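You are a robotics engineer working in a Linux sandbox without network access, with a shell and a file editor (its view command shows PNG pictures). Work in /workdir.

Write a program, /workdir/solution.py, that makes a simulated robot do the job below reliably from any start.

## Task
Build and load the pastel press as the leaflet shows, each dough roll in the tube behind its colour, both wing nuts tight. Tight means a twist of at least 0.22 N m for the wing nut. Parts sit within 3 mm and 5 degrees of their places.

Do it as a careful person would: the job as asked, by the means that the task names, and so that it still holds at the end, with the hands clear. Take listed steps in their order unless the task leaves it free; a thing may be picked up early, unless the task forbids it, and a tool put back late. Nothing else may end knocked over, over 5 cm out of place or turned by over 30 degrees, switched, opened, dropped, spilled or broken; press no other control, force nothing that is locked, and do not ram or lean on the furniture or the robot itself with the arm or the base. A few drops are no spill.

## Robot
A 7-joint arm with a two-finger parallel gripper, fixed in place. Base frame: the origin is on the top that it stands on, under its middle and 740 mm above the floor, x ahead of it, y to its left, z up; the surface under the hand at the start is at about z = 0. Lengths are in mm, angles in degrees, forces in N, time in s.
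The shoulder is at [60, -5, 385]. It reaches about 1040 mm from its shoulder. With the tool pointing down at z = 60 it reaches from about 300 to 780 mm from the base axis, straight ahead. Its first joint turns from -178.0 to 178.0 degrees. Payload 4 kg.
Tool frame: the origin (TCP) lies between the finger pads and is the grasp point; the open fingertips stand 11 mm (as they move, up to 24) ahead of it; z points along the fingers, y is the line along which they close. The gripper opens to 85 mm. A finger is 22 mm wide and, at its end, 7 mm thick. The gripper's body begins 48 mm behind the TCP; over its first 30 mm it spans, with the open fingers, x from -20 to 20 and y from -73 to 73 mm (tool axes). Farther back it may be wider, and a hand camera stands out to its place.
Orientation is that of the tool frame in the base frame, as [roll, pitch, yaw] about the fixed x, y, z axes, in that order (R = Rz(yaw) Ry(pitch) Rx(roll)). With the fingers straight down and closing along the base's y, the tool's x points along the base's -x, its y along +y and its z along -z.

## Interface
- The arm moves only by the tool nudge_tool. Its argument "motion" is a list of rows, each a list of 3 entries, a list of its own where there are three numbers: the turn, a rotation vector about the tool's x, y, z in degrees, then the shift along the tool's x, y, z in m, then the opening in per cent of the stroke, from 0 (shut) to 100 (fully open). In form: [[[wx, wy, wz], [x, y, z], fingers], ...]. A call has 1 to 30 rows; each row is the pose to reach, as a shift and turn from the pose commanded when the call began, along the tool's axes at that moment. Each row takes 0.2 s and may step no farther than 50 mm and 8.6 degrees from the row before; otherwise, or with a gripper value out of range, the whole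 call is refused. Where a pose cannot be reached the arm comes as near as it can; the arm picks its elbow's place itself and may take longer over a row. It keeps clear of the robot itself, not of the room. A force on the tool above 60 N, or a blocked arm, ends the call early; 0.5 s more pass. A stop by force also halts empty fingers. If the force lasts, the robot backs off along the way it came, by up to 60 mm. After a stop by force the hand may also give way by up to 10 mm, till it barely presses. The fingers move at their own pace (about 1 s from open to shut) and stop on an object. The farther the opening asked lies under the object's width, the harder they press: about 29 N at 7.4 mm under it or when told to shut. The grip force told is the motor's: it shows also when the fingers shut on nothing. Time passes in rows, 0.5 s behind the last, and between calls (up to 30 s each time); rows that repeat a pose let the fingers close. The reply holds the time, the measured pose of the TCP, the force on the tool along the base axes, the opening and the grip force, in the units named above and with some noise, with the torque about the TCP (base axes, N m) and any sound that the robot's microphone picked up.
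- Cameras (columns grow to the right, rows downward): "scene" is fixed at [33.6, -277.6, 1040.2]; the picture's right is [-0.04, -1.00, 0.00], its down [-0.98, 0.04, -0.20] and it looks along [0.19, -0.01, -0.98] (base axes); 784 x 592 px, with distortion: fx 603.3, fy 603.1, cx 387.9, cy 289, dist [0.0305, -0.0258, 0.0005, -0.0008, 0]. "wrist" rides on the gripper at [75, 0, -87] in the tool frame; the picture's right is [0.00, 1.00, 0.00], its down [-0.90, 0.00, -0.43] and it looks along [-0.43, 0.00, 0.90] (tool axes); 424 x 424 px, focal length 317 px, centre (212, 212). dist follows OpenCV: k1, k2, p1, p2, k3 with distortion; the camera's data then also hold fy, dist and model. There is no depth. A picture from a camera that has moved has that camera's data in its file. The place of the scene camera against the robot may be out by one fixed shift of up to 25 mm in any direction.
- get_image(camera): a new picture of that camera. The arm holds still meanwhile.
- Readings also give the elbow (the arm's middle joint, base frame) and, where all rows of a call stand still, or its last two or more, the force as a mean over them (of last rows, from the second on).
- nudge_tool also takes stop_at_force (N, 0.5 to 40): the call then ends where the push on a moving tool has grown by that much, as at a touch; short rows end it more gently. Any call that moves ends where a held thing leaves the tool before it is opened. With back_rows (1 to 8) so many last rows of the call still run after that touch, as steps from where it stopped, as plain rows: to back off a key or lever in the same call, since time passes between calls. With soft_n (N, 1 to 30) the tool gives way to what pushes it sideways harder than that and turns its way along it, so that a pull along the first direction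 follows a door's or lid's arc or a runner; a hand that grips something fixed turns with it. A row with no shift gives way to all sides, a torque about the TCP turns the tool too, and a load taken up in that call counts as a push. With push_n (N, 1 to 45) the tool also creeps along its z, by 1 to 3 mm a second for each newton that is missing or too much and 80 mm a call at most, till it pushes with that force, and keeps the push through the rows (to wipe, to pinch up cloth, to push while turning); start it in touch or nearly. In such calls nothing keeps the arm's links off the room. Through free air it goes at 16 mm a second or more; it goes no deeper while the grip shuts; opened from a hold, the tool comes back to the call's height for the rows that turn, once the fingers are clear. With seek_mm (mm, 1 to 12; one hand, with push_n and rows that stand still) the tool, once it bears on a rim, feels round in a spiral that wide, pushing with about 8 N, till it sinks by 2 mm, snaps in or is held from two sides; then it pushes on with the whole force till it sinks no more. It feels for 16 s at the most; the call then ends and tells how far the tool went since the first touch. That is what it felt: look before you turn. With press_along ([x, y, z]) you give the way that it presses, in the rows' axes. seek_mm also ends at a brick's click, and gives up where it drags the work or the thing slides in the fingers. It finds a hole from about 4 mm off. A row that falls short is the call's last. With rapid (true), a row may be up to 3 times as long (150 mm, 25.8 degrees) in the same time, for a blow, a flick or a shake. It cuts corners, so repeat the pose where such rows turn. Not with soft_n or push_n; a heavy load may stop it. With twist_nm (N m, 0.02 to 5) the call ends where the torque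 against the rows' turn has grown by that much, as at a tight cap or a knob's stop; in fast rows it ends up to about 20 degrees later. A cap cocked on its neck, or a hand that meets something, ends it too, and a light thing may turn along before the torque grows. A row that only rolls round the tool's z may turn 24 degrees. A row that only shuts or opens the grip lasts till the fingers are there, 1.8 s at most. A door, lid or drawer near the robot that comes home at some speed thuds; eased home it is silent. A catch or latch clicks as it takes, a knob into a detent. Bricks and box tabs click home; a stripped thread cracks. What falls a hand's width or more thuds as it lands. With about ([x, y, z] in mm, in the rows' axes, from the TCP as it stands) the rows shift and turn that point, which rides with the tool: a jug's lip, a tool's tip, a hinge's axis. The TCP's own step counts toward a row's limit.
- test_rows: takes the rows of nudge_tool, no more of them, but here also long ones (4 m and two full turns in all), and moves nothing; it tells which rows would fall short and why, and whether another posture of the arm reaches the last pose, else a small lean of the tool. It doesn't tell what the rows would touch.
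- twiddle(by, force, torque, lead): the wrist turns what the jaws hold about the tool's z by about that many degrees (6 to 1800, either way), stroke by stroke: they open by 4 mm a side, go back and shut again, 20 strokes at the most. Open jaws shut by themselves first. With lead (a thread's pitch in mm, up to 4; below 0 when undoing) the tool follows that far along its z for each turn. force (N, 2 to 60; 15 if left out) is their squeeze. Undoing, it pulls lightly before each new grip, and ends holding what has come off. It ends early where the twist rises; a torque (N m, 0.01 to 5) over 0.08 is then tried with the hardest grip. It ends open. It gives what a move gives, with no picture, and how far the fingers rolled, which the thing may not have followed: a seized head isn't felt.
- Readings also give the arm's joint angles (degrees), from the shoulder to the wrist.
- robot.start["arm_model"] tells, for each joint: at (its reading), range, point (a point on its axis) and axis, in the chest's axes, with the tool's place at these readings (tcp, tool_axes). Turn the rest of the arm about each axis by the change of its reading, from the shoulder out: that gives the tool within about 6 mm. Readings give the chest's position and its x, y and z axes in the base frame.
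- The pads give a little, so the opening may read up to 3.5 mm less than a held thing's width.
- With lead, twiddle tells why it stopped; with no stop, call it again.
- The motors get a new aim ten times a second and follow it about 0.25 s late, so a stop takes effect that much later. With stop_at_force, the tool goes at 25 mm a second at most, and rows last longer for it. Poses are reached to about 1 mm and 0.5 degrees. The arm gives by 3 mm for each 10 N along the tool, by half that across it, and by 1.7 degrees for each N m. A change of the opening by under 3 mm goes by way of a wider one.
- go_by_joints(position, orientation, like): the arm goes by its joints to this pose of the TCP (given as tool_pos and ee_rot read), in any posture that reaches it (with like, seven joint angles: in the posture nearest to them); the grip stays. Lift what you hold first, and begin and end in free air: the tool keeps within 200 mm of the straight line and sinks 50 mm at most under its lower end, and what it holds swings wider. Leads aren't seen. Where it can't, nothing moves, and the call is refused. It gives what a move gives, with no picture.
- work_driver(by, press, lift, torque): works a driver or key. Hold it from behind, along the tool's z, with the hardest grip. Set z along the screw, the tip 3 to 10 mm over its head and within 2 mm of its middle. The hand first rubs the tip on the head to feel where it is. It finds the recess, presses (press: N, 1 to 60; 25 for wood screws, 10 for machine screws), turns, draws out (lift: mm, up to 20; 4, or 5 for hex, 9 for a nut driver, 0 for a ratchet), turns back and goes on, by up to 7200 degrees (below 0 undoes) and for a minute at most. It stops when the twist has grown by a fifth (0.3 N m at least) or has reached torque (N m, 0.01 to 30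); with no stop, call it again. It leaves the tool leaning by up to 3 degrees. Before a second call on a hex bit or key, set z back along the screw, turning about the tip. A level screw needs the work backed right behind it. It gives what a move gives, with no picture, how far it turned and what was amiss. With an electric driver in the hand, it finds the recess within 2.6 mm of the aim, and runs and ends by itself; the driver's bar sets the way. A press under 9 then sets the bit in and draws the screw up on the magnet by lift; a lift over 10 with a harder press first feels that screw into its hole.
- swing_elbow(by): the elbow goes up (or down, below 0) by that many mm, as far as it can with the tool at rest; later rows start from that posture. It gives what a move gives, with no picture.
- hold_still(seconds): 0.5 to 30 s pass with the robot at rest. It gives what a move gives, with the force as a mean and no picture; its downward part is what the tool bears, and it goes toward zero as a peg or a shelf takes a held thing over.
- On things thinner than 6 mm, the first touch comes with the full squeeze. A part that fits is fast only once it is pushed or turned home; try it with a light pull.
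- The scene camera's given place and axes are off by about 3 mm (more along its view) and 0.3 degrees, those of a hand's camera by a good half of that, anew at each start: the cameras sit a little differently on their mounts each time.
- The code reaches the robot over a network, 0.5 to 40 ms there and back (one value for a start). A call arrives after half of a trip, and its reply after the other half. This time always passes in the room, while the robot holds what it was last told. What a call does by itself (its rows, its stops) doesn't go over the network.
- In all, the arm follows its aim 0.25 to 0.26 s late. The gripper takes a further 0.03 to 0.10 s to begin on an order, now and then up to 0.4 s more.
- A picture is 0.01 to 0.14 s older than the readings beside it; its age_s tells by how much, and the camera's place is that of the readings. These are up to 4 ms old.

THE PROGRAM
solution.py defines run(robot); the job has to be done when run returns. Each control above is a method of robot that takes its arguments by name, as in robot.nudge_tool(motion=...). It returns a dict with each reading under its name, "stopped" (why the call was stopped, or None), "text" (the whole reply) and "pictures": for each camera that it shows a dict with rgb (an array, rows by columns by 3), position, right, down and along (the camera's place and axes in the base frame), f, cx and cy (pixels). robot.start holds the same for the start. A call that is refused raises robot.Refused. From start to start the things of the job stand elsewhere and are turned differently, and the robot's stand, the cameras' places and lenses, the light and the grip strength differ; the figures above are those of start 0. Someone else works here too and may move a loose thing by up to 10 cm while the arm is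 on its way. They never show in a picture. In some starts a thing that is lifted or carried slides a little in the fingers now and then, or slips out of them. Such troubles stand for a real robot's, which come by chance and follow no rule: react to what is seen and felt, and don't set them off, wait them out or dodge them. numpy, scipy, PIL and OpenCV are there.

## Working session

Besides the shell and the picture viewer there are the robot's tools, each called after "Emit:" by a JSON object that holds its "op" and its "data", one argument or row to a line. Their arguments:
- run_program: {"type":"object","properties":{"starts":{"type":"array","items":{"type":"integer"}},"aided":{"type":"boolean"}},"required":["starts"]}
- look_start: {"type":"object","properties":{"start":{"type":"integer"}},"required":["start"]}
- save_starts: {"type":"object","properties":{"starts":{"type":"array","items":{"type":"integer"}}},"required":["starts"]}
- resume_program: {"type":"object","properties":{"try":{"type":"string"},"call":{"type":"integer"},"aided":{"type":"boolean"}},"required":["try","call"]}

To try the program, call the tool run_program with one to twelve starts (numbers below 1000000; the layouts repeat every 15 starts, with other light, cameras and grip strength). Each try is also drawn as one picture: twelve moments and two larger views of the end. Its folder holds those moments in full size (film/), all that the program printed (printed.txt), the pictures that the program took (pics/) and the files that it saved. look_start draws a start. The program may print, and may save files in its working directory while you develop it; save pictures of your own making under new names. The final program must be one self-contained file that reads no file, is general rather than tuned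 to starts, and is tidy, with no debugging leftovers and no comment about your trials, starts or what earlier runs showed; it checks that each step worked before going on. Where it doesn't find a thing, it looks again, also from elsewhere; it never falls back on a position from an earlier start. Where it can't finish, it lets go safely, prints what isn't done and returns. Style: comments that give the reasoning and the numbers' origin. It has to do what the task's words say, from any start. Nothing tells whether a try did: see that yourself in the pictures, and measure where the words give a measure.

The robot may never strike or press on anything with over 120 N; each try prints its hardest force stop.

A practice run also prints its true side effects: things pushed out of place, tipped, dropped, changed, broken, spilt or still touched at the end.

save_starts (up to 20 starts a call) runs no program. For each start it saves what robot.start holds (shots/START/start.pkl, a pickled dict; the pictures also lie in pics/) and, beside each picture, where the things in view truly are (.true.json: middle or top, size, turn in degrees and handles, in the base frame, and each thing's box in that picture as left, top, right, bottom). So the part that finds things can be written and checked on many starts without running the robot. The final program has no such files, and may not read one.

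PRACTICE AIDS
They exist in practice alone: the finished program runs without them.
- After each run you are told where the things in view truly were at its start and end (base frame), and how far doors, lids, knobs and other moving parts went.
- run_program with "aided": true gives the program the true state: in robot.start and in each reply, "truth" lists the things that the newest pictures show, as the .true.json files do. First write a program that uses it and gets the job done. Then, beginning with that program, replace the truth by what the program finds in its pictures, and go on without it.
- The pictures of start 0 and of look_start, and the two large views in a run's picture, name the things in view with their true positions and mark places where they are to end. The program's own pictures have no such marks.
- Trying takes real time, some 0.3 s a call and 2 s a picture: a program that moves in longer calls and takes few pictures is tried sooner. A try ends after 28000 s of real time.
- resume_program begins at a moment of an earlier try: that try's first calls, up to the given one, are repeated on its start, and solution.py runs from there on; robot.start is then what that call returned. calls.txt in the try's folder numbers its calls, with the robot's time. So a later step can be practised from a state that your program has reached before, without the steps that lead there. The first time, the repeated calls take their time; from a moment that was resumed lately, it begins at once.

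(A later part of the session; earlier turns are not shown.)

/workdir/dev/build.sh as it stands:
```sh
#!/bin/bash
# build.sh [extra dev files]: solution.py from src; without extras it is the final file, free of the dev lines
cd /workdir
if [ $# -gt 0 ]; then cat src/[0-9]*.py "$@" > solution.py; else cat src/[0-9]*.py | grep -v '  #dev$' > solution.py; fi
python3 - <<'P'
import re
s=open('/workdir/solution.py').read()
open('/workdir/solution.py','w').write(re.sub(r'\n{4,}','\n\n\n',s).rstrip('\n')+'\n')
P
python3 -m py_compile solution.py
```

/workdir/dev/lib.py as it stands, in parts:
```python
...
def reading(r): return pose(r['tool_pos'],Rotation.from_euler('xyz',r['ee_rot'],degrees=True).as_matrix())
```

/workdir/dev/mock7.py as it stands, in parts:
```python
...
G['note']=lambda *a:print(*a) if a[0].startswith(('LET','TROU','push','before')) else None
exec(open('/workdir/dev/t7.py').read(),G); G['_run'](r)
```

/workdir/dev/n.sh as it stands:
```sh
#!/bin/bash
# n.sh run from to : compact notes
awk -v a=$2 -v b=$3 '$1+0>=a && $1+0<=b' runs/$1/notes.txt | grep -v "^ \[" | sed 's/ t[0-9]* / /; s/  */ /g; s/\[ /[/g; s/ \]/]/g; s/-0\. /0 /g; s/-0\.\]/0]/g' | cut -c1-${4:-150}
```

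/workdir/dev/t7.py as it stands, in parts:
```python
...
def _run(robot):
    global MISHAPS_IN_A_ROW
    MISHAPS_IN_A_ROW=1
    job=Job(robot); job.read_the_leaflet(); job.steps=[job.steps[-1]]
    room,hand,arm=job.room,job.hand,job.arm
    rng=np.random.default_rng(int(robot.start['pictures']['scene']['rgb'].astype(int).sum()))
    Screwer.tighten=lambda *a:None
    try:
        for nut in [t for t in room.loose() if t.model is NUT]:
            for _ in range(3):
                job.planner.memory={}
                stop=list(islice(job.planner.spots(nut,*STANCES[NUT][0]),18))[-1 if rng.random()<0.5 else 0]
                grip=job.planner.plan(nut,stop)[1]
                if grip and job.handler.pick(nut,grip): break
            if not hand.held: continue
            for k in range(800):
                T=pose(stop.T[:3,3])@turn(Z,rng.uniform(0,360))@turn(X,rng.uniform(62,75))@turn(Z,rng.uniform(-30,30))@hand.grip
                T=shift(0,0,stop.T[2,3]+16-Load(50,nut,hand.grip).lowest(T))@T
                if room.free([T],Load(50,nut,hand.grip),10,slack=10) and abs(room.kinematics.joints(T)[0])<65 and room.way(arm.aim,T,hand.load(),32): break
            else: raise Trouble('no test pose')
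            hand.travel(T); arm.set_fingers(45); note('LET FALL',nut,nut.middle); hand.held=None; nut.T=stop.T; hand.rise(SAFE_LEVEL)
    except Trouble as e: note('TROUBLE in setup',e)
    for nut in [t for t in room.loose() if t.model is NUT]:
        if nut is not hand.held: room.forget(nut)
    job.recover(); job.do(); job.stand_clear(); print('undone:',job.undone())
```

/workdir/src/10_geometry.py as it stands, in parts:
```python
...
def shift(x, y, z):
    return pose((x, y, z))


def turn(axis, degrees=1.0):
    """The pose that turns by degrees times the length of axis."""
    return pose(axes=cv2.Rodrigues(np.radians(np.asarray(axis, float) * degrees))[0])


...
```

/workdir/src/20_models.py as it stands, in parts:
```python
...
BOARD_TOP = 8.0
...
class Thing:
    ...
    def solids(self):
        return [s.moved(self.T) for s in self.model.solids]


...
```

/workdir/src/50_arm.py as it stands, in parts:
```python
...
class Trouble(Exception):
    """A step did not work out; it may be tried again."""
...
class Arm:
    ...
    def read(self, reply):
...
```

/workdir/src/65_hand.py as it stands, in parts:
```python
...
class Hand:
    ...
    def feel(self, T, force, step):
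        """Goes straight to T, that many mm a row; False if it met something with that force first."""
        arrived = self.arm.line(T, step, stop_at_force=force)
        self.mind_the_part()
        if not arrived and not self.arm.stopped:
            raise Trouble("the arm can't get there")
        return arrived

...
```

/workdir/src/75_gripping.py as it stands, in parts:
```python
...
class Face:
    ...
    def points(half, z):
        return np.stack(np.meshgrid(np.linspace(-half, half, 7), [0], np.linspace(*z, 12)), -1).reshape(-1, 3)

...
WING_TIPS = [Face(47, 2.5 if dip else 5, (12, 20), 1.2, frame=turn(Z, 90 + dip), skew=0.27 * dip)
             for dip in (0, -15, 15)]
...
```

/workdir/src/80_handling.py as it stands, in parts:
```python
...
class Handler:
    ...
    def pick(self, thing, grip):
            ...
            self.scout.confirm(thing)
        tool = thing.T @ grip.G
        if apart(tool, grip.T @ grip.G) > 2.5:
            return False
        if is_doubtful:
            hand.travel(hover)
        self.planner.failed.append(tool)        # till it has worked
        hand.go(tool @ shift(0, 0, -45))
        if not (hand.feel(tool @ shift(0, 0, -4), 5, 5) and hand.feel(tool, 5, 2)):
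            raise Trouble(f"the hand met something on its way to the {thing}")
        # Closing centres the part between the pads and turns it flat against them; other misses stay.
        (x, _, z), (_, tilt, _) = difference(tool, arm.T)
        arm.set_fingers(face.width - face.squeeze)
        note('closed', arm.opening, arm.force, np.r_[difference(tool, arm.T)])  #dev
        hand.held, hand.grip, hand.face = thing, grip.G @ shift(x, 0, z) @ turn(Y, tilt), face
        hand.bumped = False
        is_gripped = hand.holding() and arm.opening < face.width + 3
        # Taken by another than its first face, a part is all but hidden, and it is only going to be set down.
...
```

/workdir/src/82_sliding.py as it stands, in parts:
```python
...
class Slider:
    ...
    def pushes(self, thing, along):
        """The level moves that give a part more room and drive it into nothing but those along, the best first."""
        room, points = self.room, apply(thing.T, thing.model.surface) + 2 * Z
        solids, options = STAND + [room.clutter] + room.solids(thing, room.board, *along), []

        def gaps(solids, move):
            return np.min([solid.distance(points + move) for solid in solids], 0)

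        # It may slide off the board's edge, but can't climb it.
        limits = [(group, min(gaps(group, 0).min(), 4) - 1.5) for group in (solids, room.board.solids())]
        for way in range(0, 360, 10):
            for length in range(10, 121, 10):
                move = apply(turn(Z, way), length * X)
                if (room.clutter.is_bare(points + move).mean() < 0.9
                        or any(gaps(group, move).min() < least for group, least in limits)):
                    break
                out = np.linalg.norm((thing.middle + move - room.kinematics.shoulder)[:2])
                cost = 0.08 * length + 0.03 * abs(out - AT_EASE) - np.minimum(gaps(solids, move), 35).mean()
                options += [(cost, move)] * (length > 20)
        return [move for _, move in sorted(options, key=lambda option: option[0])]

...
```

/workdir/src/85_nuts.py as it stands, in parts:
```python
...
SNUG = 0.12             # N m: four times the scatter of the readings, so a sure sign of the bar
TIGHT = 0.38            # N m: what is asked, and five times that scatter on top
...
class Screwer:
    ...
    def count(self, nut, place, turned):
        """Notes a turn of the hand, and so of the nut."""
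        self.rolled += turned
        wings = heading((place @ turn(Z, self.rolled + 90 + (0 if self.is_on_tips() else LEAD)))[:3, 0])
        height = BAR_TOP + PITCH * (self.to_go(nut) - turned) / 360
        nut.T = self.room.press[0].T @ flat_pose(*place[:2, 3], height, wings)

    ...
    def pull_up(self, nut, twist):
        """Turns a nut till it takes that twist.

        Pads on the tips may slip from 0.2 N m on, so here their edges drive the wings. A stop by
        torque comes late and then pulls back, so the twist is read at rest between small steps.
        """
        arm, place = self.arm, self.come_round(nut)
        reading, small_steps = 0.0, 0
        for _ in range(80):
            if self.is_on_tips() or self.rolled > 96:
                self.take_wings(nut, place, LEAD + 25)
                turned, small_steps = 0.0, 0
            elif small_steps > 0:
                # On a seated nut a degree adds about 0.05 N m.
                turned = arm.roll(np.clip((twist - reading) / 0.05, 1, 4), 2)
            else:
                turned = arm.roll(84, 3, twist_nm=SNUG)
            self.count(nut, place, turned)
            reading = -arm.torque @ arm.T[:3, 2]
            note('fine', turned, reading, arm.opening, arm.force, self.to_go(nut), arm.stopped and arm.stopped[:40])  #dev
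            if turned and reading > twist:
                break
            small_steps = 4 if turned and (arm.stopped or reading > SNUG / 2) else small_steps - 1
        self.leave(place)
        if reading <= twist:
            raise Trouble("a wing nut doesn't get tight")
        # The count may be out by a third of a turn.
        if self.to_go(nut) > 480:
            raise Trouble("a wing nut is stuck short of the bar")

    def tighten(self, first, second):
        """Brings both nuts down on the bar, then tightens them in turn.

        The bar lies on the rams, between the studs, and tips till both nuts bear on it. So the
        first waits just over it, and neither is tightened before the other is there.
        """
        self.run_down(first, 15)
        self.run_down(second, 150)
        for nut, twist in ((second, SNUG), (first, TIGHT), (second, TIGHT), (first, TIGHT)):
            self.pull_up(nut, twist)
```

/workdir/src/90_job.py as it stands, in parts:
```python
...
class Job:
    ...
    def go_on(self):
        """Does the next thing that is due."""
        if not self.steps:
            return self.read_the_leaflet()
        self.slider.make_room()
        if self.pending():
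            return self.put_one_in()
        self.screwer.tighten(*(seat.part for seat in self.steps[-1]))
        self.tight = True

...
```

View /workdir/v/c.png

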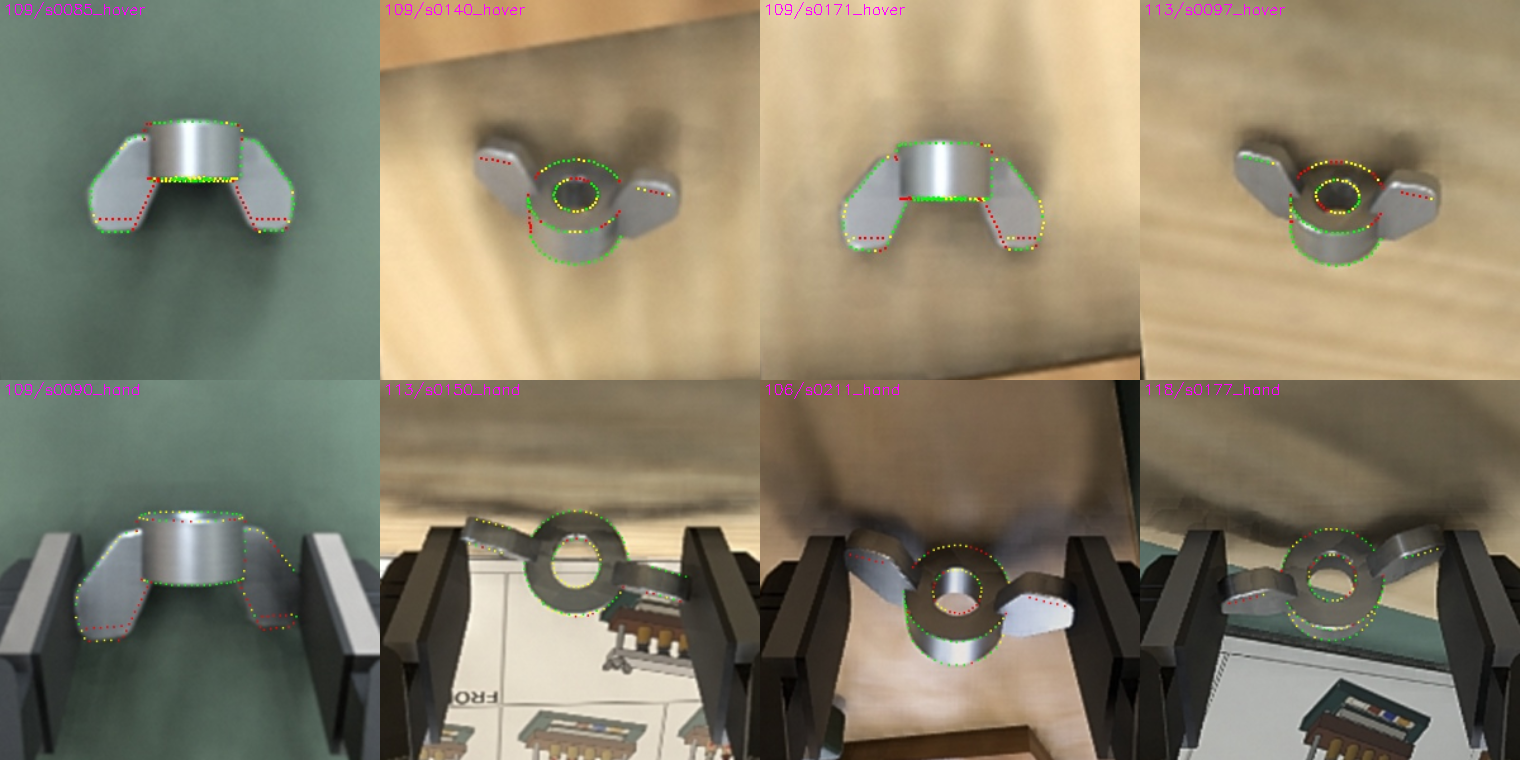

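```bash
cd /workdir; sed -n '142,146p' runs/025_start109/log.txt | cut -c1-420; sed -n '108,112p' runs/025_start113/log.txt | cut -c1-420; sed -n '212,216p' runs/025_start106/log.txt | cut -c1-560; cat src/50_arm.py | sed -n '20,115p'
```

```text
141 nudge_tool {'rows': 4, 'last': [[-0.2, 0.1, -0.2], [1.71, 0.08, 20.96], 71.8]} => t: 328.4 | tool_pos: [255.5, -476.0, 74.2] | ee_rot: [-179.9, 25.1, -101.3] | contact_force: [-0.2, 0.4, 0.4] | mean force: [-0.25, -0.03, -0.3] | wrist_torque: [-0.01, 0.03, 0.01] | grip_width: 60.8 | finger_force: 0.0 | joint angles: [-70.1, 66.3, 9.9, 63.5, -20.3, 75.0, -15.9]
142 nudge_tool {'stop_at_force': 5, 'rows': 11, 'last': [[0.0, 0.0, 0.1], [0.22, -0.39, 40.67], 71.8]} => t: 331.1 | tool_pos: [259.6, -460.0, 35.5] | ee_rot: [-179.9, 25.1, -101.3] | contact_force: [-0.4, 0.4, 0.9] | mean force: [-0.2, -0.19, -0.04] | wrist_torque: [0.01, -0.02, -0.01] | grip_width: 60.8 | finger_force: 0.1 | joint angles: [-69.3, 68.6, 9.3, 66.8, -21.2, 69.4, -15.0]
143 nudge_tool {'stop_at_force': 5, 'rows': 4, 'last': [[0.0, 0.1, 0.2], [-0.59, 0.01, 2.51], 71.8]} => t: 332.5 | tool_pos: [260.4, -459.1, 33.6] | ee_rot: [179.8, 24.7, -102.0] | contact_force: [-0.2, 0.1, 0.8] | mean force: [0.24, 0.02, 0.11] | wrist_torque: [0.02, 0.01, -0.02] | grip_width: 60.8 | finger_force: 0.0 | joint angles: [-69.0, 68.5, 9.5, 67.4, -21.4, 68.6, -15.5]
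144 nudge_tool {'rows': 2, 'last': [[0.0, 0.0, 0.0], [0.0, 0.0, 0.0], 45.9]} => t: 334.3 | tool_pos: [259.9, -461.3, 37.2] | ee_rot: [-179.8, 24.4, -101.9] | contact_force: [-1.7, -0.8, 7.2] | mean force: [0.26, -0.69, 2.63] | wrist_torque: [-0.06, -0.15, -0.04] | grip_width: 37.6 | finger_force: 4.6 | joint angles: [-69.3, 68.0, 9.4, 67.7, -21.4, 68.5, -15.3]
145 nudge_tool {'rows': 2, 'last': [[0.0, 0.0, 0.0], [0.0, 0.0, 0.0], 54.8]} => t: 336.3 | tool_pos: [259.6, -461.6, 38.2] | ee_rot: [-179.7, 24.4, -101.9] | contact_force: [0.7, 0.6, -0.6] | mean force: [0.19, 0.07, 0.16] | wrist_torque: [-0.01, -0.02, 0.03] | grip_width: 47.3 | finger_force: 0.0 | joint angles: [-69.3, 67.9, 9.4, 67.7, -21.4, 68.6, -15.2]
107 nudge_tool {'rows': 4, 'last': [[-0.1, 0.1, -0.2], [-0.09, 0.72, 19.33], 71.8]} => t: 282.7 | tool_pos: [435.3, -214.8, 74.1] | ee_rot: [180.0, 25.2, 104.2] | contact_force: [-0.4, -1.6, 0.2] | mean force: [0.29, 0.08, -0.18] | wrist_torque: [-0.01, 0.01, -0.03] | grip_width: 61.3 | finger_force: 0.1 | joint angles: [-22.1, 48.9, -10.5, 124.1, 101.3, 30.1, 20.9]
108 nudge_tool {'stop_at_force': 5, 'rows': 11, 'last': [[0.0, 0.1, 0.1], [0.08, -0.11, 40.81], 71.8]} => t: 285.5 | tool_pos: [438.5, -231.2, 37.0] | ee_rot: [180.0, 25.2, 104.2] | contact_force: [-0.4, 0.2, -0.5] | mean force: [-0.28, 0.15, -0.16] | wrist_torque: [0.0, 0.03, 0.04] | grip_width: 61.3 | finger_force: 0.1 | joint angles: [-24.5, 55.1, -10.6, 121.8, 109.9, 31.4, 14.8]
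109 nudge_tool {'stop_at_force': 5, 'rows': 4, 'last': [[0.0, 0.1, 0.1], [-0.18, 0.24, 3.94], 71.8]} => t: 286.8 | tool_pos: [439.9, -232.9, 33.9] | ee_rot: [180.0, 25.2, 104.2] | contact_force: [-0.4, -0.5, 0.2] | mean force: [0.11, -0.11, -0.03] | wrist_torque: [-0.01, 0.01, 0.02] | grip_width: 61.3 | finger_force: 0.0 | joint angles: [-24.7, 55.7, -10.5, 121.4, 110.3, 31.4, 14.6]
110 nudge_tool {'rows': 2, 'last': [[0.0, 0.0, 0.0], [0.0, 0.0, 0.0], 45.9]} => t: 288.9 | tool_pos: [438.2, -233.4, 38.7] | ee_rot: [-179.6, 24.9, 103.9] | contact_force: [-0.2, 0.2, 0.2] | mean force: [-1.61, 1.13, 6.46] | wrist_torque: [0.03, 0.02, -0.03] | grip_width: 39.5 | finger_force: 0.2 | joint angles: [-24.3, 54.7, -9.9, 121.2, 107.5, 30.4, 16.9] | stopped in row 2: the held thing left the tool; the comman
111 nudge_tool {'rows': 2, 'last': [[0.0, 0.0, 0.0], [0.0, 0.0, 0.0], 57.1]} => t: 290.0 | tool_pos: [438.2, -233.4, 38.6] | ee_rot: [-179.6, 24.9, 103.9] | contact_force: [-0.1, 0.3, 0.2] | mean force: [0.18, -0.15, 0.06] | wrist_torque: [-0.01, 0.04, 0.0] | grip_width: 48.6 | finger_force: 0.0 | joint angles: [-24.3, 54.7, -9.9, 121.2, 107.6, 30.4, 16.9]
211 get_image {'camera': 'wrist'} => taken
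212 nudge_tool {'stop_at_force': 25, 'rows': 8, 'last': [[-0.0, 0.0, 0.0], [-11.83, 0.06, -25.38], 45.9]} => t: 481.7 | tool_pos: [498.2, -16.1, 61.5] | ee_rot: [-179.9, 25.1, 117.0] | contact_force: [-0.7, 0.2, 0.1] | mean force: [0.02, 0.02, -0.33] | wrist_torque: [0.0, 0.0, 0.01] | grip_width: 47.2 | finger_force: 33.9 | joint angles: [34.7, 54.2, 28.4, 117.8, 15.7, 7.7, 83.4]
213 nudge_tool {'rows': 10, 'last': [[0.0, -0.0, -0.0], [-79.12, 0.41, -169.75], 45.9]} => t: 484.2 | tool_pos: [497.1, -14.2, 249.1] | ee_rot: [179.9, 25.1, 117.0] | contact_force: [0.2, -0.8, 0.4] | mean force: [0.04, -0.25, -0.01] | wrist_torque: [0.02, -0.02, 0.0] | grip_width: 47.2 | finger_force: 33.8 | joint angles: [37.6, 27.5, 31.0, 113.6, 17.5, 36.1, 92.9]
214 go_by_joints {'position': [np.float64(497.656661359508), np.float64(-15.046003356515389), np.float64(248.9894356184503)], 'orientation': [np.float64(179.99851540135865), np.float64(25.07802464811495), np.float64(117.10583802076968)], 'like': [np.float64(14.933778948459157), np.float64(25.65036997944784), np.float64(0.0), np.float64(112.72460730004218), np.float64(37.764879065359324), np.float64(42.57252491863451), np.float64(73.69938576171293)]} => t: 486.4 | tool_pos: [497.7, -15.4, 248.5] | ee_rot: [-179.9, 24.8, 117.0] | contact_force: [0.3, -0.5,
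215 nudge_tool {'rows': 19, 'last': [[7.1, 58.4, 18.0], [69.49, 6.32, 167.94], 45.9]} => t: 490.9 | tool_pos: [505.1, -19.2, 67.2] | ee_rot: [-170.5, -32.4, 95.4] | contact_force: [-0.2, 0.2, -0.6] | mean force: [-0.12, -0.05, -0.52] | wrist_torque: [0.0, 0.01, 0.01] | grip_width: 39.6 | finger_force: 0.1 | joint angles: [-32.2, 64.2, -23.0, 84.9, -5.3, 55.8, 119.5] | stopped in row 19: the held thing left the tool; the commanded pose is now the measured one
        self.robot = robot
        start = robot.start
        self.kinematics = Kinematics(start["arm_model"], np.array(start["chest position"]))
        self.lens = View(start["pictures"]["wrist"])
        self.correction = np.eye(4)     # of the hand camera's given pose
        self.cast = 0.0                 # of its colours
        # The tool's reading lies a fixed fraction of a mm off the frame of the camera's poses.
        self.offset = self.lens.tool[:3, 3] - start["tool_pos"]
        self.read(start)
        self.asked = min(self.opening, STROKE)
        self.aim = self.T               # where the motors' present order takes a free tool
        self.axes = self.T[:3, :3]      # of that order itself, along which the rows count

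    def read(self, reply):
        axes = Rotation.from_euler("xyz", reply["ee_rot"], degrees=True).as_matrix()
        self.T = pose(reply["tool_pos"] + self.offset, axes)
        self.opening = reply["grip_width"]
        self.force = np.array(reply.get("mean force", reply["contact_force"]))  #dev
        self.torque = np.array(reply["wrist_torque"])
        self.joints = np.array(reply["joint angles"])
        self.stopped = reply["stopped"]

    def nudge(self, rows, **options):
        """One call of rows (turn, shift in mm), with the fingers left as they were asked."""
        motion = [[list(map(float, rotation)), [float(v) / 1000 for v in move], 100 * self.asked / STROKE]
                  for rotation, move in rows]
        try:
            self.read(self.robot.nudge_tool(motion=motion, **options))
        except self.robot.Refused as refusal:
            raise Trouble(f"a move was refused: {refusal}") from refusal

    def call(self, poses, **options):
        """One call through the poses. True if the last one was reached."""
        self.nudge([(difference(self.aim, T)[1], (T - self.aim)[:3, 3] @ self.axes) for T in poses], **options)
        return self.arrive(poses[-1], self.axes @ self.aim[:3, :3].T @ poses[-1][:3, :3])

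    def arrive(self, goal, axes):
        miss, twist = (np.linalg.norm(v) for v in difference(goal, self.T))
        if self.stopped or miss > 6 or twist > 3:
            self.aim, self.axes = self.T, self.T[:3, :3]
            return False
        # A move ends with a steady error and a fresh one of about 0.4 mm. Taking over less than
        # half of each small miss learns the first without chasing the second.
        self.aim, self.axes = between(goal, self.T, 0.4 if miss < 1.8 else 0.8), axes
        return True

    def yield_to(self, rows, **options):
        """A call in which something holds the tool, so that a miss says nothing about the arm."""
        self.nudge(rows, **options)
        self.aim, self.axes = self.T, self.T[:3, :3]

    def roll(self, degrees, step, **options):
        """Rolls the tool about its z by up to 180 degrees, that many a row; gives how far it came."""
        before, n = self.T, int(abs(degrees) / step + 0.999)
        self.yield_to([(degrees * min(k / n, 1) * Z, 0 * Z) for k in range(1, n + 3)], **options)
        return (difference(before, self.T)[1][2] - degrees / 2 + 180) % 360 - 180 + degrees / 2

    def by_joints(self, T):
        """Goes to T in the posture that the ways are planned with; rows let the elbow drift."""
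        angles = Rotation.from_matrix(T[:3, :3]).as_euler("xyz", degrees=True)
        self.read(self.robot.go_by_joints(position=list(T[:3, 3] - self.offset), orientation=list(angles),
                                          like=list(self.kinematics.joints(T))))
        return self.arrive(T, T[:3, :3])

    def follow(self, poses, **options):
        """Goes through any number of poses and comes to rest; False if stopped on the way."""
        while poses:
            # Taking over a miss must not make the first row too long, and a turn vector ends at 180.
            poses = straight(self.aim, poses[0], 48) + poses[1:]
            n = 1
            while n < min(len(poses), 28) and np.linalg.norm(difference(self.aim, poses[n])[1]) < 165:
                n += 1
            # The last row is held, so that the arm is at rest when the readings are taken.
            if not self.call(poses[:n] + [poses[n - 1]] * 2, **options):
                return False
            poses = poses[n:]
        return True

    def line(self, T, step=25.0, **options):
        return self.follow(straight(self.aim, T, step), **options)

    def set_fingers(self, opening):
        opens, self.asked = opening > self.opening, float(np.clip(opening, 0, STROKE))
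        self.nudge([(0 * Z, 0 * Z)] * 2)
        if opens:
            self.aim = pose(self.T[:3, 3], self.aim[:3, :3])     # the tool is free now

    def picture(self, camera="wrist"):
        view = View(self.robot.get_image(camera=camera)["pictures"][camera])
        if camera == "wrist":
            view.T = view.given @ self.correction
            view.remove_cast(self.cast)
            view.hand = hand_in_view(view.tool, self.opening)
        return view
```

```bash
cd /workdir; python3 - <<'P'
def sub(f,old,new):
    s=open(f).read(); assert s.count(old)==1,(f,old); open(f,'w').write(s.replace(old,new))
sub('src/80_handling.py','''        if not (hand.feel(tool @ shift(0, 0, -4), 5, 5) and hand.feel(tool, 5, 2)):
''','''        # A fallen nut's wing is only 5 mm high, so for that the fingertips come right down to the ground.
        deepest = shift(0, 0, -1.5) @ tool if face in WING_TIPS else tool
        if not (hand.feel(tool @ shift(0, 0, -4), 5, 5) and hand.feel(deepest, 5, 2)):
''')
sub('src/82_sliding.py','''for group in (solids, room.board.solids())]
''','''for group in (solids, room.board.solids())]
        hindering = solids + (room.board.solids() if points[:, 2].min() < BOARD_TOP else [])
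''')
sub('src/82_sliding.py','np.minimum(gaps(solids, move), 35).mean()','np.minimum(gaps(hindering, move), 35).mean()')
sub('src/85_nuts.py','''        """Turns a nut till it takes that twist.
''','''        """Turns a nut till it takes that twist, and gives the twist that was read.
''')
sub('src/85_nuts.py','''            raise Trouble("a wing nut is stuck short of the bar")
''','''            raise Trouble("a wing nut is stuck short of the bar")
        return reading
''')
sub('src/85_nuts.py','''        """Brings both nuts down on the bar, then tightens them in turn.
''','''        """Brings both nuts down on the bar, then tightens them in turn. Gives their last twists.
''')
sub('src/85_nuts.py','''        for nut, twist in ((second, SNUG), (first, TIGHT), (second, TIGHT), (first, TIGHT)):
            self.pull_up(nut, twist)
''','''        self.pull_up(second, SNUG)
        self.pull_up(first, TIGHT)
        return self.pull_up(second, TIGHT), self.pull_up(first, TIGHT)
''')
sub('src/90_job.py','''        self.screwer.tighten(*(seat.part for seat in self.steps[-1]))
''','''        one, other = self.screwer.tighten(*(seat.part for seat in self.steps[-1]))
        print(f"The wing nuts took twists of {one:.2f} and {other:.2f} N m.")
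''')
sub('dev/t7.py','MISHAPS_IN_A_ROW=1','MISHAPS_IN_A_ROW=3')
sub('dev/t7.py','lambda *a:None','lambda *a:(0,0)')
P
dev/build.sh dev/log.py dev/t7.py
```

```text
(no output)
```

Emit:
{"op": "run_program", "data": {
  "starts": [108,109,111,113,114,115],
  "aided": true
}}

```text
start 108: the program ran to its end; ended at 614 s after 261 calls; force stops 0; side effects: none; picture: runs/026_start108/film.png
truly, at the start (base frame, mm): pastel press base middle [512.0, 49.0, 70.0], turned -16.0 degrees; plaster slab middle [277.0, 125.0, 14.0], turned -120.0 degrees; mould block middle [95.0, 262.0, 19.0], turned 0.0 degrees; pressure bar middle [100.0, 332.0, 16.0], turned 0.0 degrees; mould tube middle [527.0, 300.0, 36.0], turned 0.0 degrees; yellow dough roll middle [631.0, 184.0, 27.0], turned 0.0 degrees; ram middle [696.0, 50.0, 20.0], turned 88.0 degrees; mould tube middle [579.0, 300.0, 36.0], turned 0.0 degrees; blue dough roll middle [527.0, 184.0, 27.0], turned 0.0 degrees; ram middle [600.0, 362.0, 28.0], turned 136.0 degrees; mould tube middle [631.0, 300.0, 36.0], turned 0.0 degrees; brown dough roll middle [683.0, 184.0, 27.0], turned 0.0 degrees; ram middle [453.0, 229.0, 28.0], turned -156.0 degrees; mould tube middle [683.0, 300.0, 36.0], turned 0.0 degrees; white dough roll middle [579.0, 184.0, 27.0], turned 0.0 degrees; ram middle [750.0, 288.0, 20.0], turned -2.0 degrees
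truly, at the end (base frame, mm): pastel press base middle [512.0, 48.0, 70.0], turned -16.0 degrees; plaster slab middle [277.0, 125.0, 14.0], turned -120.0 degrees; mould block middle [95.0, 262.0, 19.0], turned 0.0 degrees; pressure bar middle [100.0, 332.0, 16.0], turned 0.0 degrees; mould tube middle [527.0, 300.0, 36.0], turned 0.0 degrees; yellow dough roll middle [631.0, 184.0, 27.0], turned 0.0 degrees; ram middle [696.0, 50.0, 20.0], turned 88.0 degrees; mould tube middle [579.0, 300.0, 36.0], turned 0.0 degrees; blue dough roll middle [527.0, 184.0, 27.0], turned 0.0 degrees; ram middle [600.0, 362.0, 28.0], turned 136.0 degrees; mould tube middle [631.0, 300.0, 36.0], turned 0.0 degrees; brown dough roll middle [683.0, 184.0, 27.0], turned 0.0 degrees; ram middle [453.0, 229.0, 28.0], turned -156.0 degrees; mould tube middle [683.0, 300.0, 36.0], turned 0.0 degrees; white dough roll middle [579.0, 184.0, 27.0], turned 0.0 degrees; ram middle [750.0, 288.0, 20.0], turned -2.0 degrees
The wing nuts took twists of 0.00 and 0.00 N m.
undone:

start 109: the program ran to its end; ended at 534 s after 236 calls; force stops 0; side effects: none; picture: runs/026_start109/film.png
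truly, at the start (base frame, mm): pastel press base middle [181.0, -276.0, 77.0], turned -177.0 degrees; plaster slab middle [200.0, -92.0, 16.0], turned -91.0 degrees; mould block middle [280.0, -88.0, 19.0], turned -91.0 degrees; pressure bar middle [376.0, -14.0, 16.0], turned -87.0 degrees; mould tube middle [314.0, -520.0, 36.0], turned -91.0 degrees; yellow dough roll middle [197.0, -623.0, 27.0], turned -91.0 degrees; mould tube middle [313.0, -572.0, 36.0], turned -91.0 degrees; blue dough roll middle [198.0, -519.0, 27.0], turned -91.0 degrees; ram middle [117.0, -409.0, 20.0], turned 8.0 degrees; mould tube middle [313.0, -624.0, 36.0], turned -91.0 degrees; brown dough roll middle [196.0, -675.0, 27.0], turned -91.0 degrees; ram middle [40.0, -707.0, 20.0], turned -119.0 degrees; mould tube middle [312.0, -676.0, 36.0], turned -91.0 degrees; white dough roll middle [197.0, -571.0, 27.0], turned -91.0 degrees; ram middle [340.0, -462.0, 28.0], turned -138.0 degrees; wing nut middle [357.0, -210.0, 20.0], turned 53.0 degrees
truly, at the end (base frame, mm): pastel press base middle [181.0, -275.0, 77.0], turned -177.0 degrees; plaster slab middle [201.0, -92.0, 16.0], turned -91.0 degrees; mould block middle [281.0, -88.0, 19.0], turned -91.0 degrees; pressure bar middle [376.0, -14.0, 16.0], turned -87.0 degrees; mould tube middle [314.0, -520.0, 36.0], turned -91.0 degrees; yellow dough roll middle [197.0, -623.0, 27.0], turned -91.0 degrees; ram middle [325.0, -293.0, 28.0], turned 28.0 degrees; mould tube middle [313.0, -572.0, 36.0], turned -91.0 degrees; blue dough roll middle [198.0, -519.0, 27.0], turned -91.0 degrees; ram middle [117.0, -409.0, 20.0], turned 8.0 degrees; mould tube middle [313.0, -624.0, 36.0], turned -91.0 degrees; brown dough roll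 middle [196.0, -675.0, 27.0], turned -91.0 degrees; ram middle [40.0, -707.0, 20.0], turned -119.0 degrees; mould tube middle [312.0, -676.0, 36.0], turned -91.0 degrees; white dough roll middle [197.0, -571.0, 27.0], turned -91.0 degrees; ram middle [341.0, -462.0, 28.0], turned -138.0 degrees
The wing nuts took twists of 0.00 and 0.00 N m.
undone:

start 111: the program ran to its end; ended at 823 s after 327 calls; force stops 0; side effects: none; picture: runs/026_start111/film.png
truly, at the start (base frame, mm): pastel press base middle [354.0, 154.0, 76.0], turned -77.0 degrees; plaster slab middle [197.0, 134.0, 15.0], turned -91.0 degrees; mould block middle [95.0, 262.0, 19.0], turned 0.0 degrees; pressure bar middle [100.0, 332.0, 16.0], turned 0.0 degrees; mould tube middle [527.0, 300.0, 36.0], turned 0.0 degrees; yellow dough roll middle [631.0, 184.0, 27.0], turned 0.0 degrees; ram middle [236.0, 356.0, 28.0], turned 81.0 degrees; mould tube middle [579.0, 300.0, 36.0], turned 0.0 degrees; blue dough roll middle [527.0, 184.0, 27.0], turned 0.0 degrees; ram middle [628.0, 127.0, 20.0], turned 33.0 degrees; mould tube middle [631.0, 300.0, 36.0], turned 0.0 degrees; brown dough roll middle [683.0, 184.0, 27.0], turned 0.0 degrees; ram middle [555.0, 124.0, 10.0], turned 8.0 degrees; mould tube middle [683.0, 300.0, 36.0], turned 0.0 degrees; white dough roll middle [579.0, 184.0, 27.0], turned 0.0 degrees; ram middle [722.0, 346.0, 28.0], turned -111.0 degrees
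truly, at the end (base frame, mm): pastel press base middle [354.0, 154.0, 76.0], turned -78.0 degrees; plaster slab middle [197.0, 134.0, 15.0], turned -91.0 degrees; mould block middle [95.0, 262.0, 19.0], turned 0.0 degrees; pressure bar middle [100.0, 332.0, 16.0], turned 0.0 degrees; mould tube middle [527.0, 300.0, 36.0], turned 0.0 degrees; yellow dough roll middle [631.0, 184.0, 27.0], turned 0.0 degrees; ram middle [236.0, 356.0, 28.0], turned 81.0 degrees; mould tube middle [579.0, 300.0, 36.0], turned 0.0 degrees; blue dough roll middle [527.0, 184.0, 27.0], turned 0.0 degrees; ram middle [628.0, 127.0, 20.0], turned 33.0 degrees; mould tube middle [631.0, 300.0, 36.0], turned 0.0 degrees; brown dough roll middle [683.0, 184.0, 27.0], turned 0.0 degrees; ram middle [555.0, 124.0, 10.0], turned 8.0 degrees; mould tube middle [683.0, 300.0, 36.0], turned 0.0 degrees; white dough roll middle [579.0, 184.0, 27.0], turned 0.0 degrees; ram middle [722.0, 346.0, 28.0], turned -111.0 degrees
Mishap: the wing nut can't be gripped where it is.
Mishap: the hand met something on its way to the wing nut.
The wing nuts took twists of 0.00 and 0.00 N m.
undone:

start 113: the program ran to its end; ended at 404 s after 174 calls; force stops 0; side effects: none; picture: runs/026_start113/film.png
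truly, at the start (base frame, mm): pastel press base middle [520.0, -91.0, 74.0], turned -77.0 degrees; plaster slab middle [700.0, -182.0, 16.0], turned 180.0 degrees; mould block middle [705.0, -262.0, 19.0], turned 180.0 degrees; pressure bar middle [700.0, -332.0, 16.0], turned 180.0 degrees; mould tube middle [273.0, -300.0, 36.0], turned 180.0 degrees; yellow dough roll middle [169.0, -184.0, 27.0], turned 180.0 degrees; ram middle [308.0, -261.0, 28.0], turned -15.0 degrees; mould tube middle [221.0, -300.0, 36.0], turned 180.0 degrees; blue dough roll middle [273.0, -184.0, 27.0], turned 180.0 degrees; mould tube middle [169.0, -300.0, 36.0], turned 180.0 degrees; brown dough roll middle [117.0, -184.0, 27.0], turned 180.0 degrees; ram middle [73.0, -249.0, 28.0], turned -130.0 degrees; mould tube middle [117.0, -300.0, 36.0], turned 180.0 degrees; white dough roll middle [221.0, -184.0, 27.0], turned 180.0 degrees; ram middle [309.0, -348.0, 28.0], turned 48.0 degrees; press board middle [450.0, -262.0, 9.0], turned 180.0 degrees
truly, at the end (base frame, mm): pastel press base middle [520.0, -91.0, 74.0], turned -77.0 degrees; plaster slab middle [700.0, -182.0, 16.0], turned 180.0 degrees; mould block middle [705.0, -262.0, 19.0], turned 180.0 degrees; pressure bar middle [700.0, -332.0, 16.0], turned 180.0 degrees; mould tube middle [273.0, -300.0, 36.0], turned 180.0 degrees; yellow dough roll middle [169.0, -184.0, 27.0], turned 180.0 degrees; ram middle [308.0, -261.0, 28.0], turned -15.0 degrees; mould tube middle [221.0, -300.0, 36.0], turned 180.0 degrees; blue dough roll middle [273.0, -184.0, 27.0], turned 180.0 degrees; ram middle [261.0, -391.0, 20.0], turned 42.0 degrees; mould tube middle [169.0, -300.0, 36.0], turned 180.0 degrees; brown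 dough roll middle [117.0, -184.0, 27.0], turned 180.0 degrees; ram middle [73.0, -249.0, 28.0], turned -130.0 degrees; mould tube middle [117.0, -300.0, 36.0], turned 180.0 degrees; white dough roll middle [221.0, -184.0, 27.0], turned 180.0 degrees; ram middle [309.0, -348.0, 28.0], turned 48.0 degrees
The wing nuts took twists of 0.00 and 0.00 N m.
undone:

start 114: the program ran to its end; ended at 281 s after 129 calls; force stops 0; side effects: none; picture: runs/026_start114/film.png
truly, at the start (base frame, mm): pastel press base middle [217.0, 450.0, 78.0], turned -90.0 degrees; plaster slab middle [182.0, 700.0, 16.0], turned -90.0 degrees; mould block middle [262.0, 705.0, 19.0], turned -90.0 degrees; pressure bar middle [332.0, 700.0, 16.0], turned -90.0 degrees; mould tube middle [300.0, 273.0, 36.0], turned -90.0 degrees; yellow dough roll middle [184.0, 169.0, 27.0], turned -90.0 degrees; ram middle [360.0, 252.0, 28.0], turned 84.0 degrees; mould tube middle [300.0, 221.0, 36.0], turned -90.0 degrees; blue dough roll middle [184.0, 273.0, 27.0], turned -90.0 degrees; ram middle [22.0, 405.0, 20.0], turned -129.0 degrees; mould tube middle [300.0, 169.0, 36.0], turned -90.0 degrees; brown dough roll middle [184.0, 117.0, 27.0], turned -90.0 degrees; ram middle [95.0, 525.0, 20.0], turned 166.0 degrees; mould tube middle [300.0, 117.0, 36.0], turned -90.0 degrees; white dough roll middle [184.0, 221.0, 27.0], turned -90.0 degrees; ram middle [342.0, 49.0, 10.0], turned -131.0 degrees
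truly, at the end (base frame, mm): pastel press base middle [217.0, 450.0, 78.0], turned -90.0 degrees; plaster slab middle [182.0, 700.0, 16.0], turned -90.0 degrees; mould block middle [262.0, 705.0, 19.0], turned -90.0 degrees; pressure bar middle [332.0, 700.0, 16.0], turned -90.0 degrees; mould tube middle [300.0, 273.0, 36.0], turned -90.0 degrees; yellow dough roll middle [184.0, 169.0, 27.0], turned -90.0 degrees; ram middle [360.0, 252.0, 28.0], turned 84.0 degrees; mould tube middle [300.0, 221.0, 36.0], turned -90.0 degrees; blue dough roll middle [184.0, 273.0, 27.0], turned -90.0 degrees; ram middle [22.0, 405.0, 20.0], turned -129.0 degrees; mould tube middle [300.0, 169.0, 36.0], turned -90.0 degrees; brown dough roll middle [184.0, 117.0, 27.0], turned -90.0 degrees; ram middle [95.0, 525.0, 20.0], turned 166.0 degrees; mould tube middle [300.0, 117.0, 36.0], turned -90.0 degrees; white dough roll middle [184.0, 221.0, 27.0], turned -90.0 degrees; ram middle [342.0, 49.0, 10.0], turned -130.0 degrees
The wing nuts took twists of 0.00 and 0.00 N m.
undone:

start 115: the program ran to its end; ended at 488 s after 206 calls; force stops 0; side effects: none; picture: runs/026_start115/film.png
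truly, at the start (base frame, mm): pastel press base middle [367.0, 129.0, 75.0], turned -85.0 degrees; plaster slab middle [242.0, 162.0, 16.0], turned -83.0 degrees; mould block middle [89.0, 272.0, 19.0], turned -2.0 degrees; pressure bar middle [96.0, 341.0, 16.0], turned -2.0 degrees; mould tube middle [522.0, 294.0, 36.0], turned -2.0 degrees; yellow dough roll middle [622.0, 174.0, 27.0], turned -2.0 degrees; ram middle [239.0, 317.0, 28.0], turned 127.0 degrees; mould tube middle [574.0, 292.0, 36.0], turned -2.0 degrees; blue dough roll middle [518.0, 178.0, 27.0], turned -2.0 degrees; ram middle [501.0, 88.0, 20.0], turned 140.0 degrees; mould tube middle [626.0, 290.0, 36.0], turned -2.0 degrees; brown dough roll middle [674.0, 173.0, 27.0], turned -2.0 degrees; ram middle [468.0, 365.0, 28.0], turned -170.0 degrees; mould tube middle [678.0, 289.0, 36.0], turned -2.0 degrees; white dough roll middle [570.0, 176.0, 27.0], turned -2.0 degrees; ram middle [632.0, 12.0, 20.0], turned 103.0 degrees
truly, at the end (base frame, mm): pastel press base middle [367.0, 129.0, 75.0], turned -85.0 degrees; plaster slab middle [242.0, 162.0, 16.0], turned -83.0 degrees; mould block middle [89.0, 272.0, 19.0], turned -2.0 degrees; pressure bar middle [96.0, 341.0, 16.0], turned -2.0 degrees; mould tube middle [522.0, 294.0, 36.0], turned -2.0 degrees; yellow dough roll middle [622.0, 175.0, 27.0], turned -2.0 degrees; ram middle [239.0, 317.0, 28.0], turned 127.0 degrees; mould tube middle [574.0, 292.0, 36.0], turned -2.0 degrees; blue dough roll middle [518.0, 178.0, 27.0], turned -2.0 degrees; ram middle [501.0, 88.0, 20.0], turned 140.0 degrees; mould tube middle [626.0, 290.0, 36.0], turned -2.0 degrees; brown dough roll middle [674.0, 173.0, 27.0], turned -2.0 degrees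; ram middle [468.0, 365.0, 28.0], turned -170.0 degrees; mould tube middle [678.0, 289.0, 36.0], turned -2.0 degrees; white dough roll middle [570.0, 176.0, 27.0], turned -2.0 degrees; ram middle [632.0, 12.0, 20.0], turned 103.0 degrees
Mishap: the wing nut can't be gripped where it is.
The wing nuts took twists of 0.00 and 0.00 N m.
undone:
```

```bash
cd /workdir; for s in 108 109 111 113 114 115; do echo == $s; dev/n.sh 026_start$s 25 999 120 | grep -E "LET|found wing|inspect|TROUBLE|closed (3|4|[0-9]\.)|gone|push|pulled|neighbour" ; done
```

```text
== 108
39 LET FALL wing nut [291.55 331.63 58.67]
54 LET FALL wing nut [386.15 293.1 61.83]
92 found wing nut 0.62 [267.74 343.84 24.14] yaw 105.46 tilt [-44.68 -12.36]
92 found wing nut 0.60 [371.66 313.59 24.4] yaw 95.73 tilt [-46.12 -4.63]
101 closed 47.50 [0.11 0. -0.06] [-0.19 1.09 1.37 -0.02 -0.01 -0.22]
121 inspect wing nut 0.56 False [-86.92 383.79 10.7] [-0.68 0.73 0] T?
128 closed 46.70 [-0.05 0.24 0.02] [-0.38 -0.47 1.74 0.2 0.11 -0.04]
149 inspect wing nut 0.62 False [271.69 340.95 19.67] [0. 0. 1.] T?
173 pulled True -1.97
186 closed 47.40 [-0.08 -0.12 0.04] [-0.11 0.55 0.73 0.24 -0.4 -0.2]
204 inspect wing nut 0.60 False [370.12 323.39 18.56] [-0.98 -0.21 0.] T?
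211 closed 47.00 [-0.17 0.13 1.61] [-1.65 -1.13 0.15 -0.12 -0.1 0.02]
232 inspect wing nut 0.65 False [369.93 322.5 20.65] [0. 0 1.] T?
256 pulled True -2.34
== 109
30 LET FALL wing nut [283.64 -393.18 66.14]
43 LET FALL wing nut [23.05 -431.94 52.6]
83 found wing nut 0.53 [256.99 -385.17 23.71] yaw 9.81 tilt [-7.9 45.67]
83 found wing nut 0.48 [7.8 -467.7 15.9] yaw 165.02 tilt [-11.98 -44.78]
90 closed 47.70 [0.02 0.03 0.33] [0.8 -0.36 1.31 -0.02 -0.11 -0.14]
107 inspect wing nut 0.50 False [257.58 -400.22 19.06] [0.9 -0.43 0.] T?
114 closed 47.10 [0.07 0.05 0.09] [0.55 0.14 0.39 0.05 0 -0.11]
128 inspect wing nut 0.69 False [256.19 -402. 19.92] [0. 0 1.] T?
152 pulled True -0.62
168 closed 47.50 [0.03 -0.01 -0.04] [0.49 -1.05 1.03 0.31 0.19 0.13]
184 inspect wing nut 0.53 False [20.17 -459.24 10.93] [0.05 -1. 0] T[0.8 -0.8 0.1] t90
191 closed 46.80 [-0.07 -0.3 0.34] [0.22 0.05 1.66 0.05 -0.19 -0.11]
207 inspect wing nut 0.64 False [16.24 -459.46 12.22] [0. 0. 1.] T[0.8 -0.5 -0.2] t0
231 pulled True -1.26
== 111
35 LET FALL wing nut [356.32 332.16 60.14]
46 closed 4.60 [0.01 0.08 0.15] [1.55 -0.65 -0.05 0.1 0 -0.11]
51 LET FALL wing nut [452.42 213.08 63.1]
90 found wing nut 0.70 [455.68 218.69 7.98] yaw 169.57 tilt [0 0.]
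115 found wing nut 0.42 [348.81 380.13 17.45] yaw -26.47 tilt [20.66 41.49]
137 pulled True -0.43
141 -- neighbour None
149 inspect wing nut 0.49 True [352.72 388.33 10.18] [0.24 0.62 -0.75] T?
149 push out wing nut [5.21 29.54 0.] [[0. 0. -1.]
153 pushed [5.82 28.96 0.23] [-0.04 -0.01 0.18] None
153 TROUBLE the wing nut can't be gripped where it is 
181 gone wing nut
203 found wing nut 0.29 [349.81 405.14 0.3] yaw 167.38 tilt [0 0]
212 inspect wing nut 0.55 False [352.28 407.97 8.79] [0.06 0.81 -0.59] T?
217 TROUBLE the hand met something on its way to the wing nut 
249 closed 47.00 [-0.13 -0.19 1.56] [-1.03 0.22 0.25 -0.1 0 -0.04]
268 inspect wing nut 0.57 False [347.18 340.28 18.67] [0.67 -0.74 0] T?
276 closed 46.70 [-0.28 -0.03 0.16] [-0.72 -0.48 1.37 0.1 0. -0.11]
298 inspect wing nut 0.64 False [348.38 340.1 19.81] [0 0. 1.] T?
322 pulled True -1.20
== 113
35 LET FALL wing nut [423.48 -252.28 69.51]
47 TROUBLE in setup the fingers didn't close right on the wing nut
86 found wing nut 0.57 [441.13 -248.89 18.71] yaw 9.61 tilt [-9.56 56.49]
86 found wing nut 0.56 [443.69 -307.27 8.21] yaw -53.37 tilt [0 0.]
108 pulled True -0.19
129 closed 46.80 [-0.12 0.28 2.18] [-0.07 -0.09 1.01 0.08 0 0.16]
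145 inspect wing nut 0.59 False [409.09 -280.73 20.22] [0 0 1.] T?
169 pulled True -1.14
== 114
31 TROUBLE in setup no test pose
74 found wing nut 0.72 [327.1 500.84 8.35] yaw 70.14 tilt [0. 0]
96 pulled True -1.38
124 pulled True -1.36
== 115
34 LET FALL wing nut [411.7 309.06 71.66]
45 TROUBLE in setup no test pose
86 found wing nut 0.61 [388.79 294.45 18.92] yaw -175.55 tilt [4.45 -57.12]
108 pulled True -1.37
112 -- neighbour None
122 inspect wing nut 0.61 False [389.8 282.43 18.] [0.08 -1. 0] T?
122 push out wing nut [28.19 10.26 0.] [[-0.24 -0.09 -0.97]
126 pushed [27.95 10.76 0.34] [-0.18 -0.35 0.19] None
126 TROUBLE the wing nut can't be gripped where it is 
153 gone wing nut
153 found wing nut 0.59 [409.48 306.52 18.64] yaw -166.68 tilt [13.19 -55.76]
163 closed 46.50 [-0.25 -0.32 1.9] [0.93 0.24 0.8 -0.02 0.1 0.09]
179 inspect wing nut 0.66 False [346.93 343.65 19.83] [0. 0 1.] T?
201 pulled True -0.69
```

```bash
cd /workdir; dev/n.sh 026_start113 40 48; timeout 500 python3 dev/mock.py 017_start53 2>&1 | tail -4 | cut -c1-200; dev/build.sh; diff old/solution_021.py solution.py; grep -nE "note\(|show\(|snap\(|truly|_S\[|#dev|open\(|truth" solution.py; head -30 solution.py; wc solution.py; awk 'length>120' solution.py | wc -l; python3 -m pyflakes solution.py 2>&1 | head
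```

```text
41 hover wing nut 0.63 [0.12 0.04 -0.14 0. 0. -1.62] T?
45 closed 13.50 [-0.04 -0.05 0.17] [-0.1 -0.29 0.54 -0.1 -0.1 -0.04]
47 TROUBLE in setup the fingers didn't close right on the wing nut
-- wing nut 19.26 True [[ 0.    0.   -1.  ]
 [-0.    0.   26.81]]
The wing nuts took twists of 0.40 and 0.40 N m.
undone:  457
1079c1079,1080
< STANCES[NUT] += [(stance(NUT, turn(Y, tilt) @ turn(Z, 90 + dip)), 360)
---
> # Its two sides are alike; the one to which its y points is taken to be underneath.
> STANCES[NUT] += [(stance(NUT, turn(Y, tilt) @ turn(Z, dip - 90)), 360)
2244c2245,2247
<         if not (hand.feel(tool @ shift(0, 0, -4), 5, 5) and hand.feel(tool, 5, 2)):
---
>         # A fallen nut's wing is only 5 mm high, so for that the fingertips come right down to the ground.
>         deepest = shift(0, 0, -1.5) @ tool if face in WING_TIPS else tool
>         if not (hand.feel(tool @ shift(0, 0, -4), 5, 5) and hand.feel(deepest, 5, 2)):
2492a2496
>         hindering = solids + (room.board.solids() if points[:, 2].min() < BOARD_TOP else [])
2500c2504
<                 cost = 0.08 * length + 0.03 * abs(out - AT_EASE) - np.minimum(gaps(solids, move), 35).mean()
---
>                 cost = 0.08 * length + 0.03 * abs(out - AT_EASE) - np.minimum(gaps(hindering, move), 35).mean()
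2668c2672
<         """Turns a nut till it takes that twist.
---
>         """Turns a nut till it takes that twist, and gives the twist that was read.
2694a2699
>         return reading
2697c2702
<         """Brings both nuts down on the bar, then tightens them in turn.
---
>         """Brings both nuts down on the bar, then tightens them in turn. Gives their last twists.
2704,2705c2709,2711
<         for nut, twist in ((second, SNUG), (first, TIGHT), (second, TIGHT), (first, TIGHT)):
<             self.pull_up(nut, twist)
---
>         self.pull_up(second, SNUG)
>         self.pull_up(first, TIGHT)
>         return self.pull_up(second, TIGHT), self.pull_up(first, TIGHT)
2814c2820,2821
<         self.screwer.tighten(*(seat.part for seat in self.steps[-1]))
---
>         one, other = self.screwer.tighten(*(seat.part for seat in self.steps[-1]))
>         print(f"The wing nuts took twists of {one:.2f} and {other:.2f} N m.")
import math
from functools import lru_cache
from itertools import islice, product

import cv2
import numpy as np
from scipy import ndimage, optimize
from scipy.spatial.transform import Rotation

# ---------------------------------------------------------------------------
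# Geometry. Lengths are in mm, angles in degrees; a pose is a 4 x 4 matrix.
# ---------------------------------------------------------------------------

X, Y, Z = np.eye(3)


def unit(v):
    return v / np.maximum(np.linalg.norm(v, axis=-1, keepdims=True), 1e-9)


def pose(place=(0, 0, 0), axes=None):
    T = np.eye(4)
    T[:3, 3] = place
    if axes is not None:
        T[:3, :3] = axes
    return T


def shift(x, y, z):
    return pose((x, y, z))
  2882  19429 149667 solution.py
0
python3.13: No module named pyflakes
```

```bash
cd /workdir; cat > src/00_head.py <<'P'
"""Builds and loads the pastel press: slab, block, tubes, dough rolls, rams, bar and wing nuts.

The scene camera gives the board's place. The hand camera then finds each part by its colour,
measures it by its edges, and reads the colour chips on the base. Grips and ways are planned in a
model of the room. Parts go in by touch and are checked by sight; the nuts are tightened by the
wrist's torque reading. After a mishap the table is looked over again.
"""

P
dev/build.sh; cp solution.py old/solution_027.py; rm -rf src_027; cp -r src src_027; head -14 solution.py
```

```text
"""Builds and loads the pastel press: slab, block, tubes, dough rolls, rams, bar and wing nuts.

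The scene camera gives the board's place. The hand camera then finds each part by its colour,
measures it by its edges, and reads the colour chips on the base. Grips and ways are planned in a
model of the room. Parts go in by touch and are checked by sight; the nuts are tightened by the
wrist's torque reading. After a mishap the table is looked over again.
"""

import math
from functools import lru_cache
from itertools import islice, product

import cv2
import numpy as np
```

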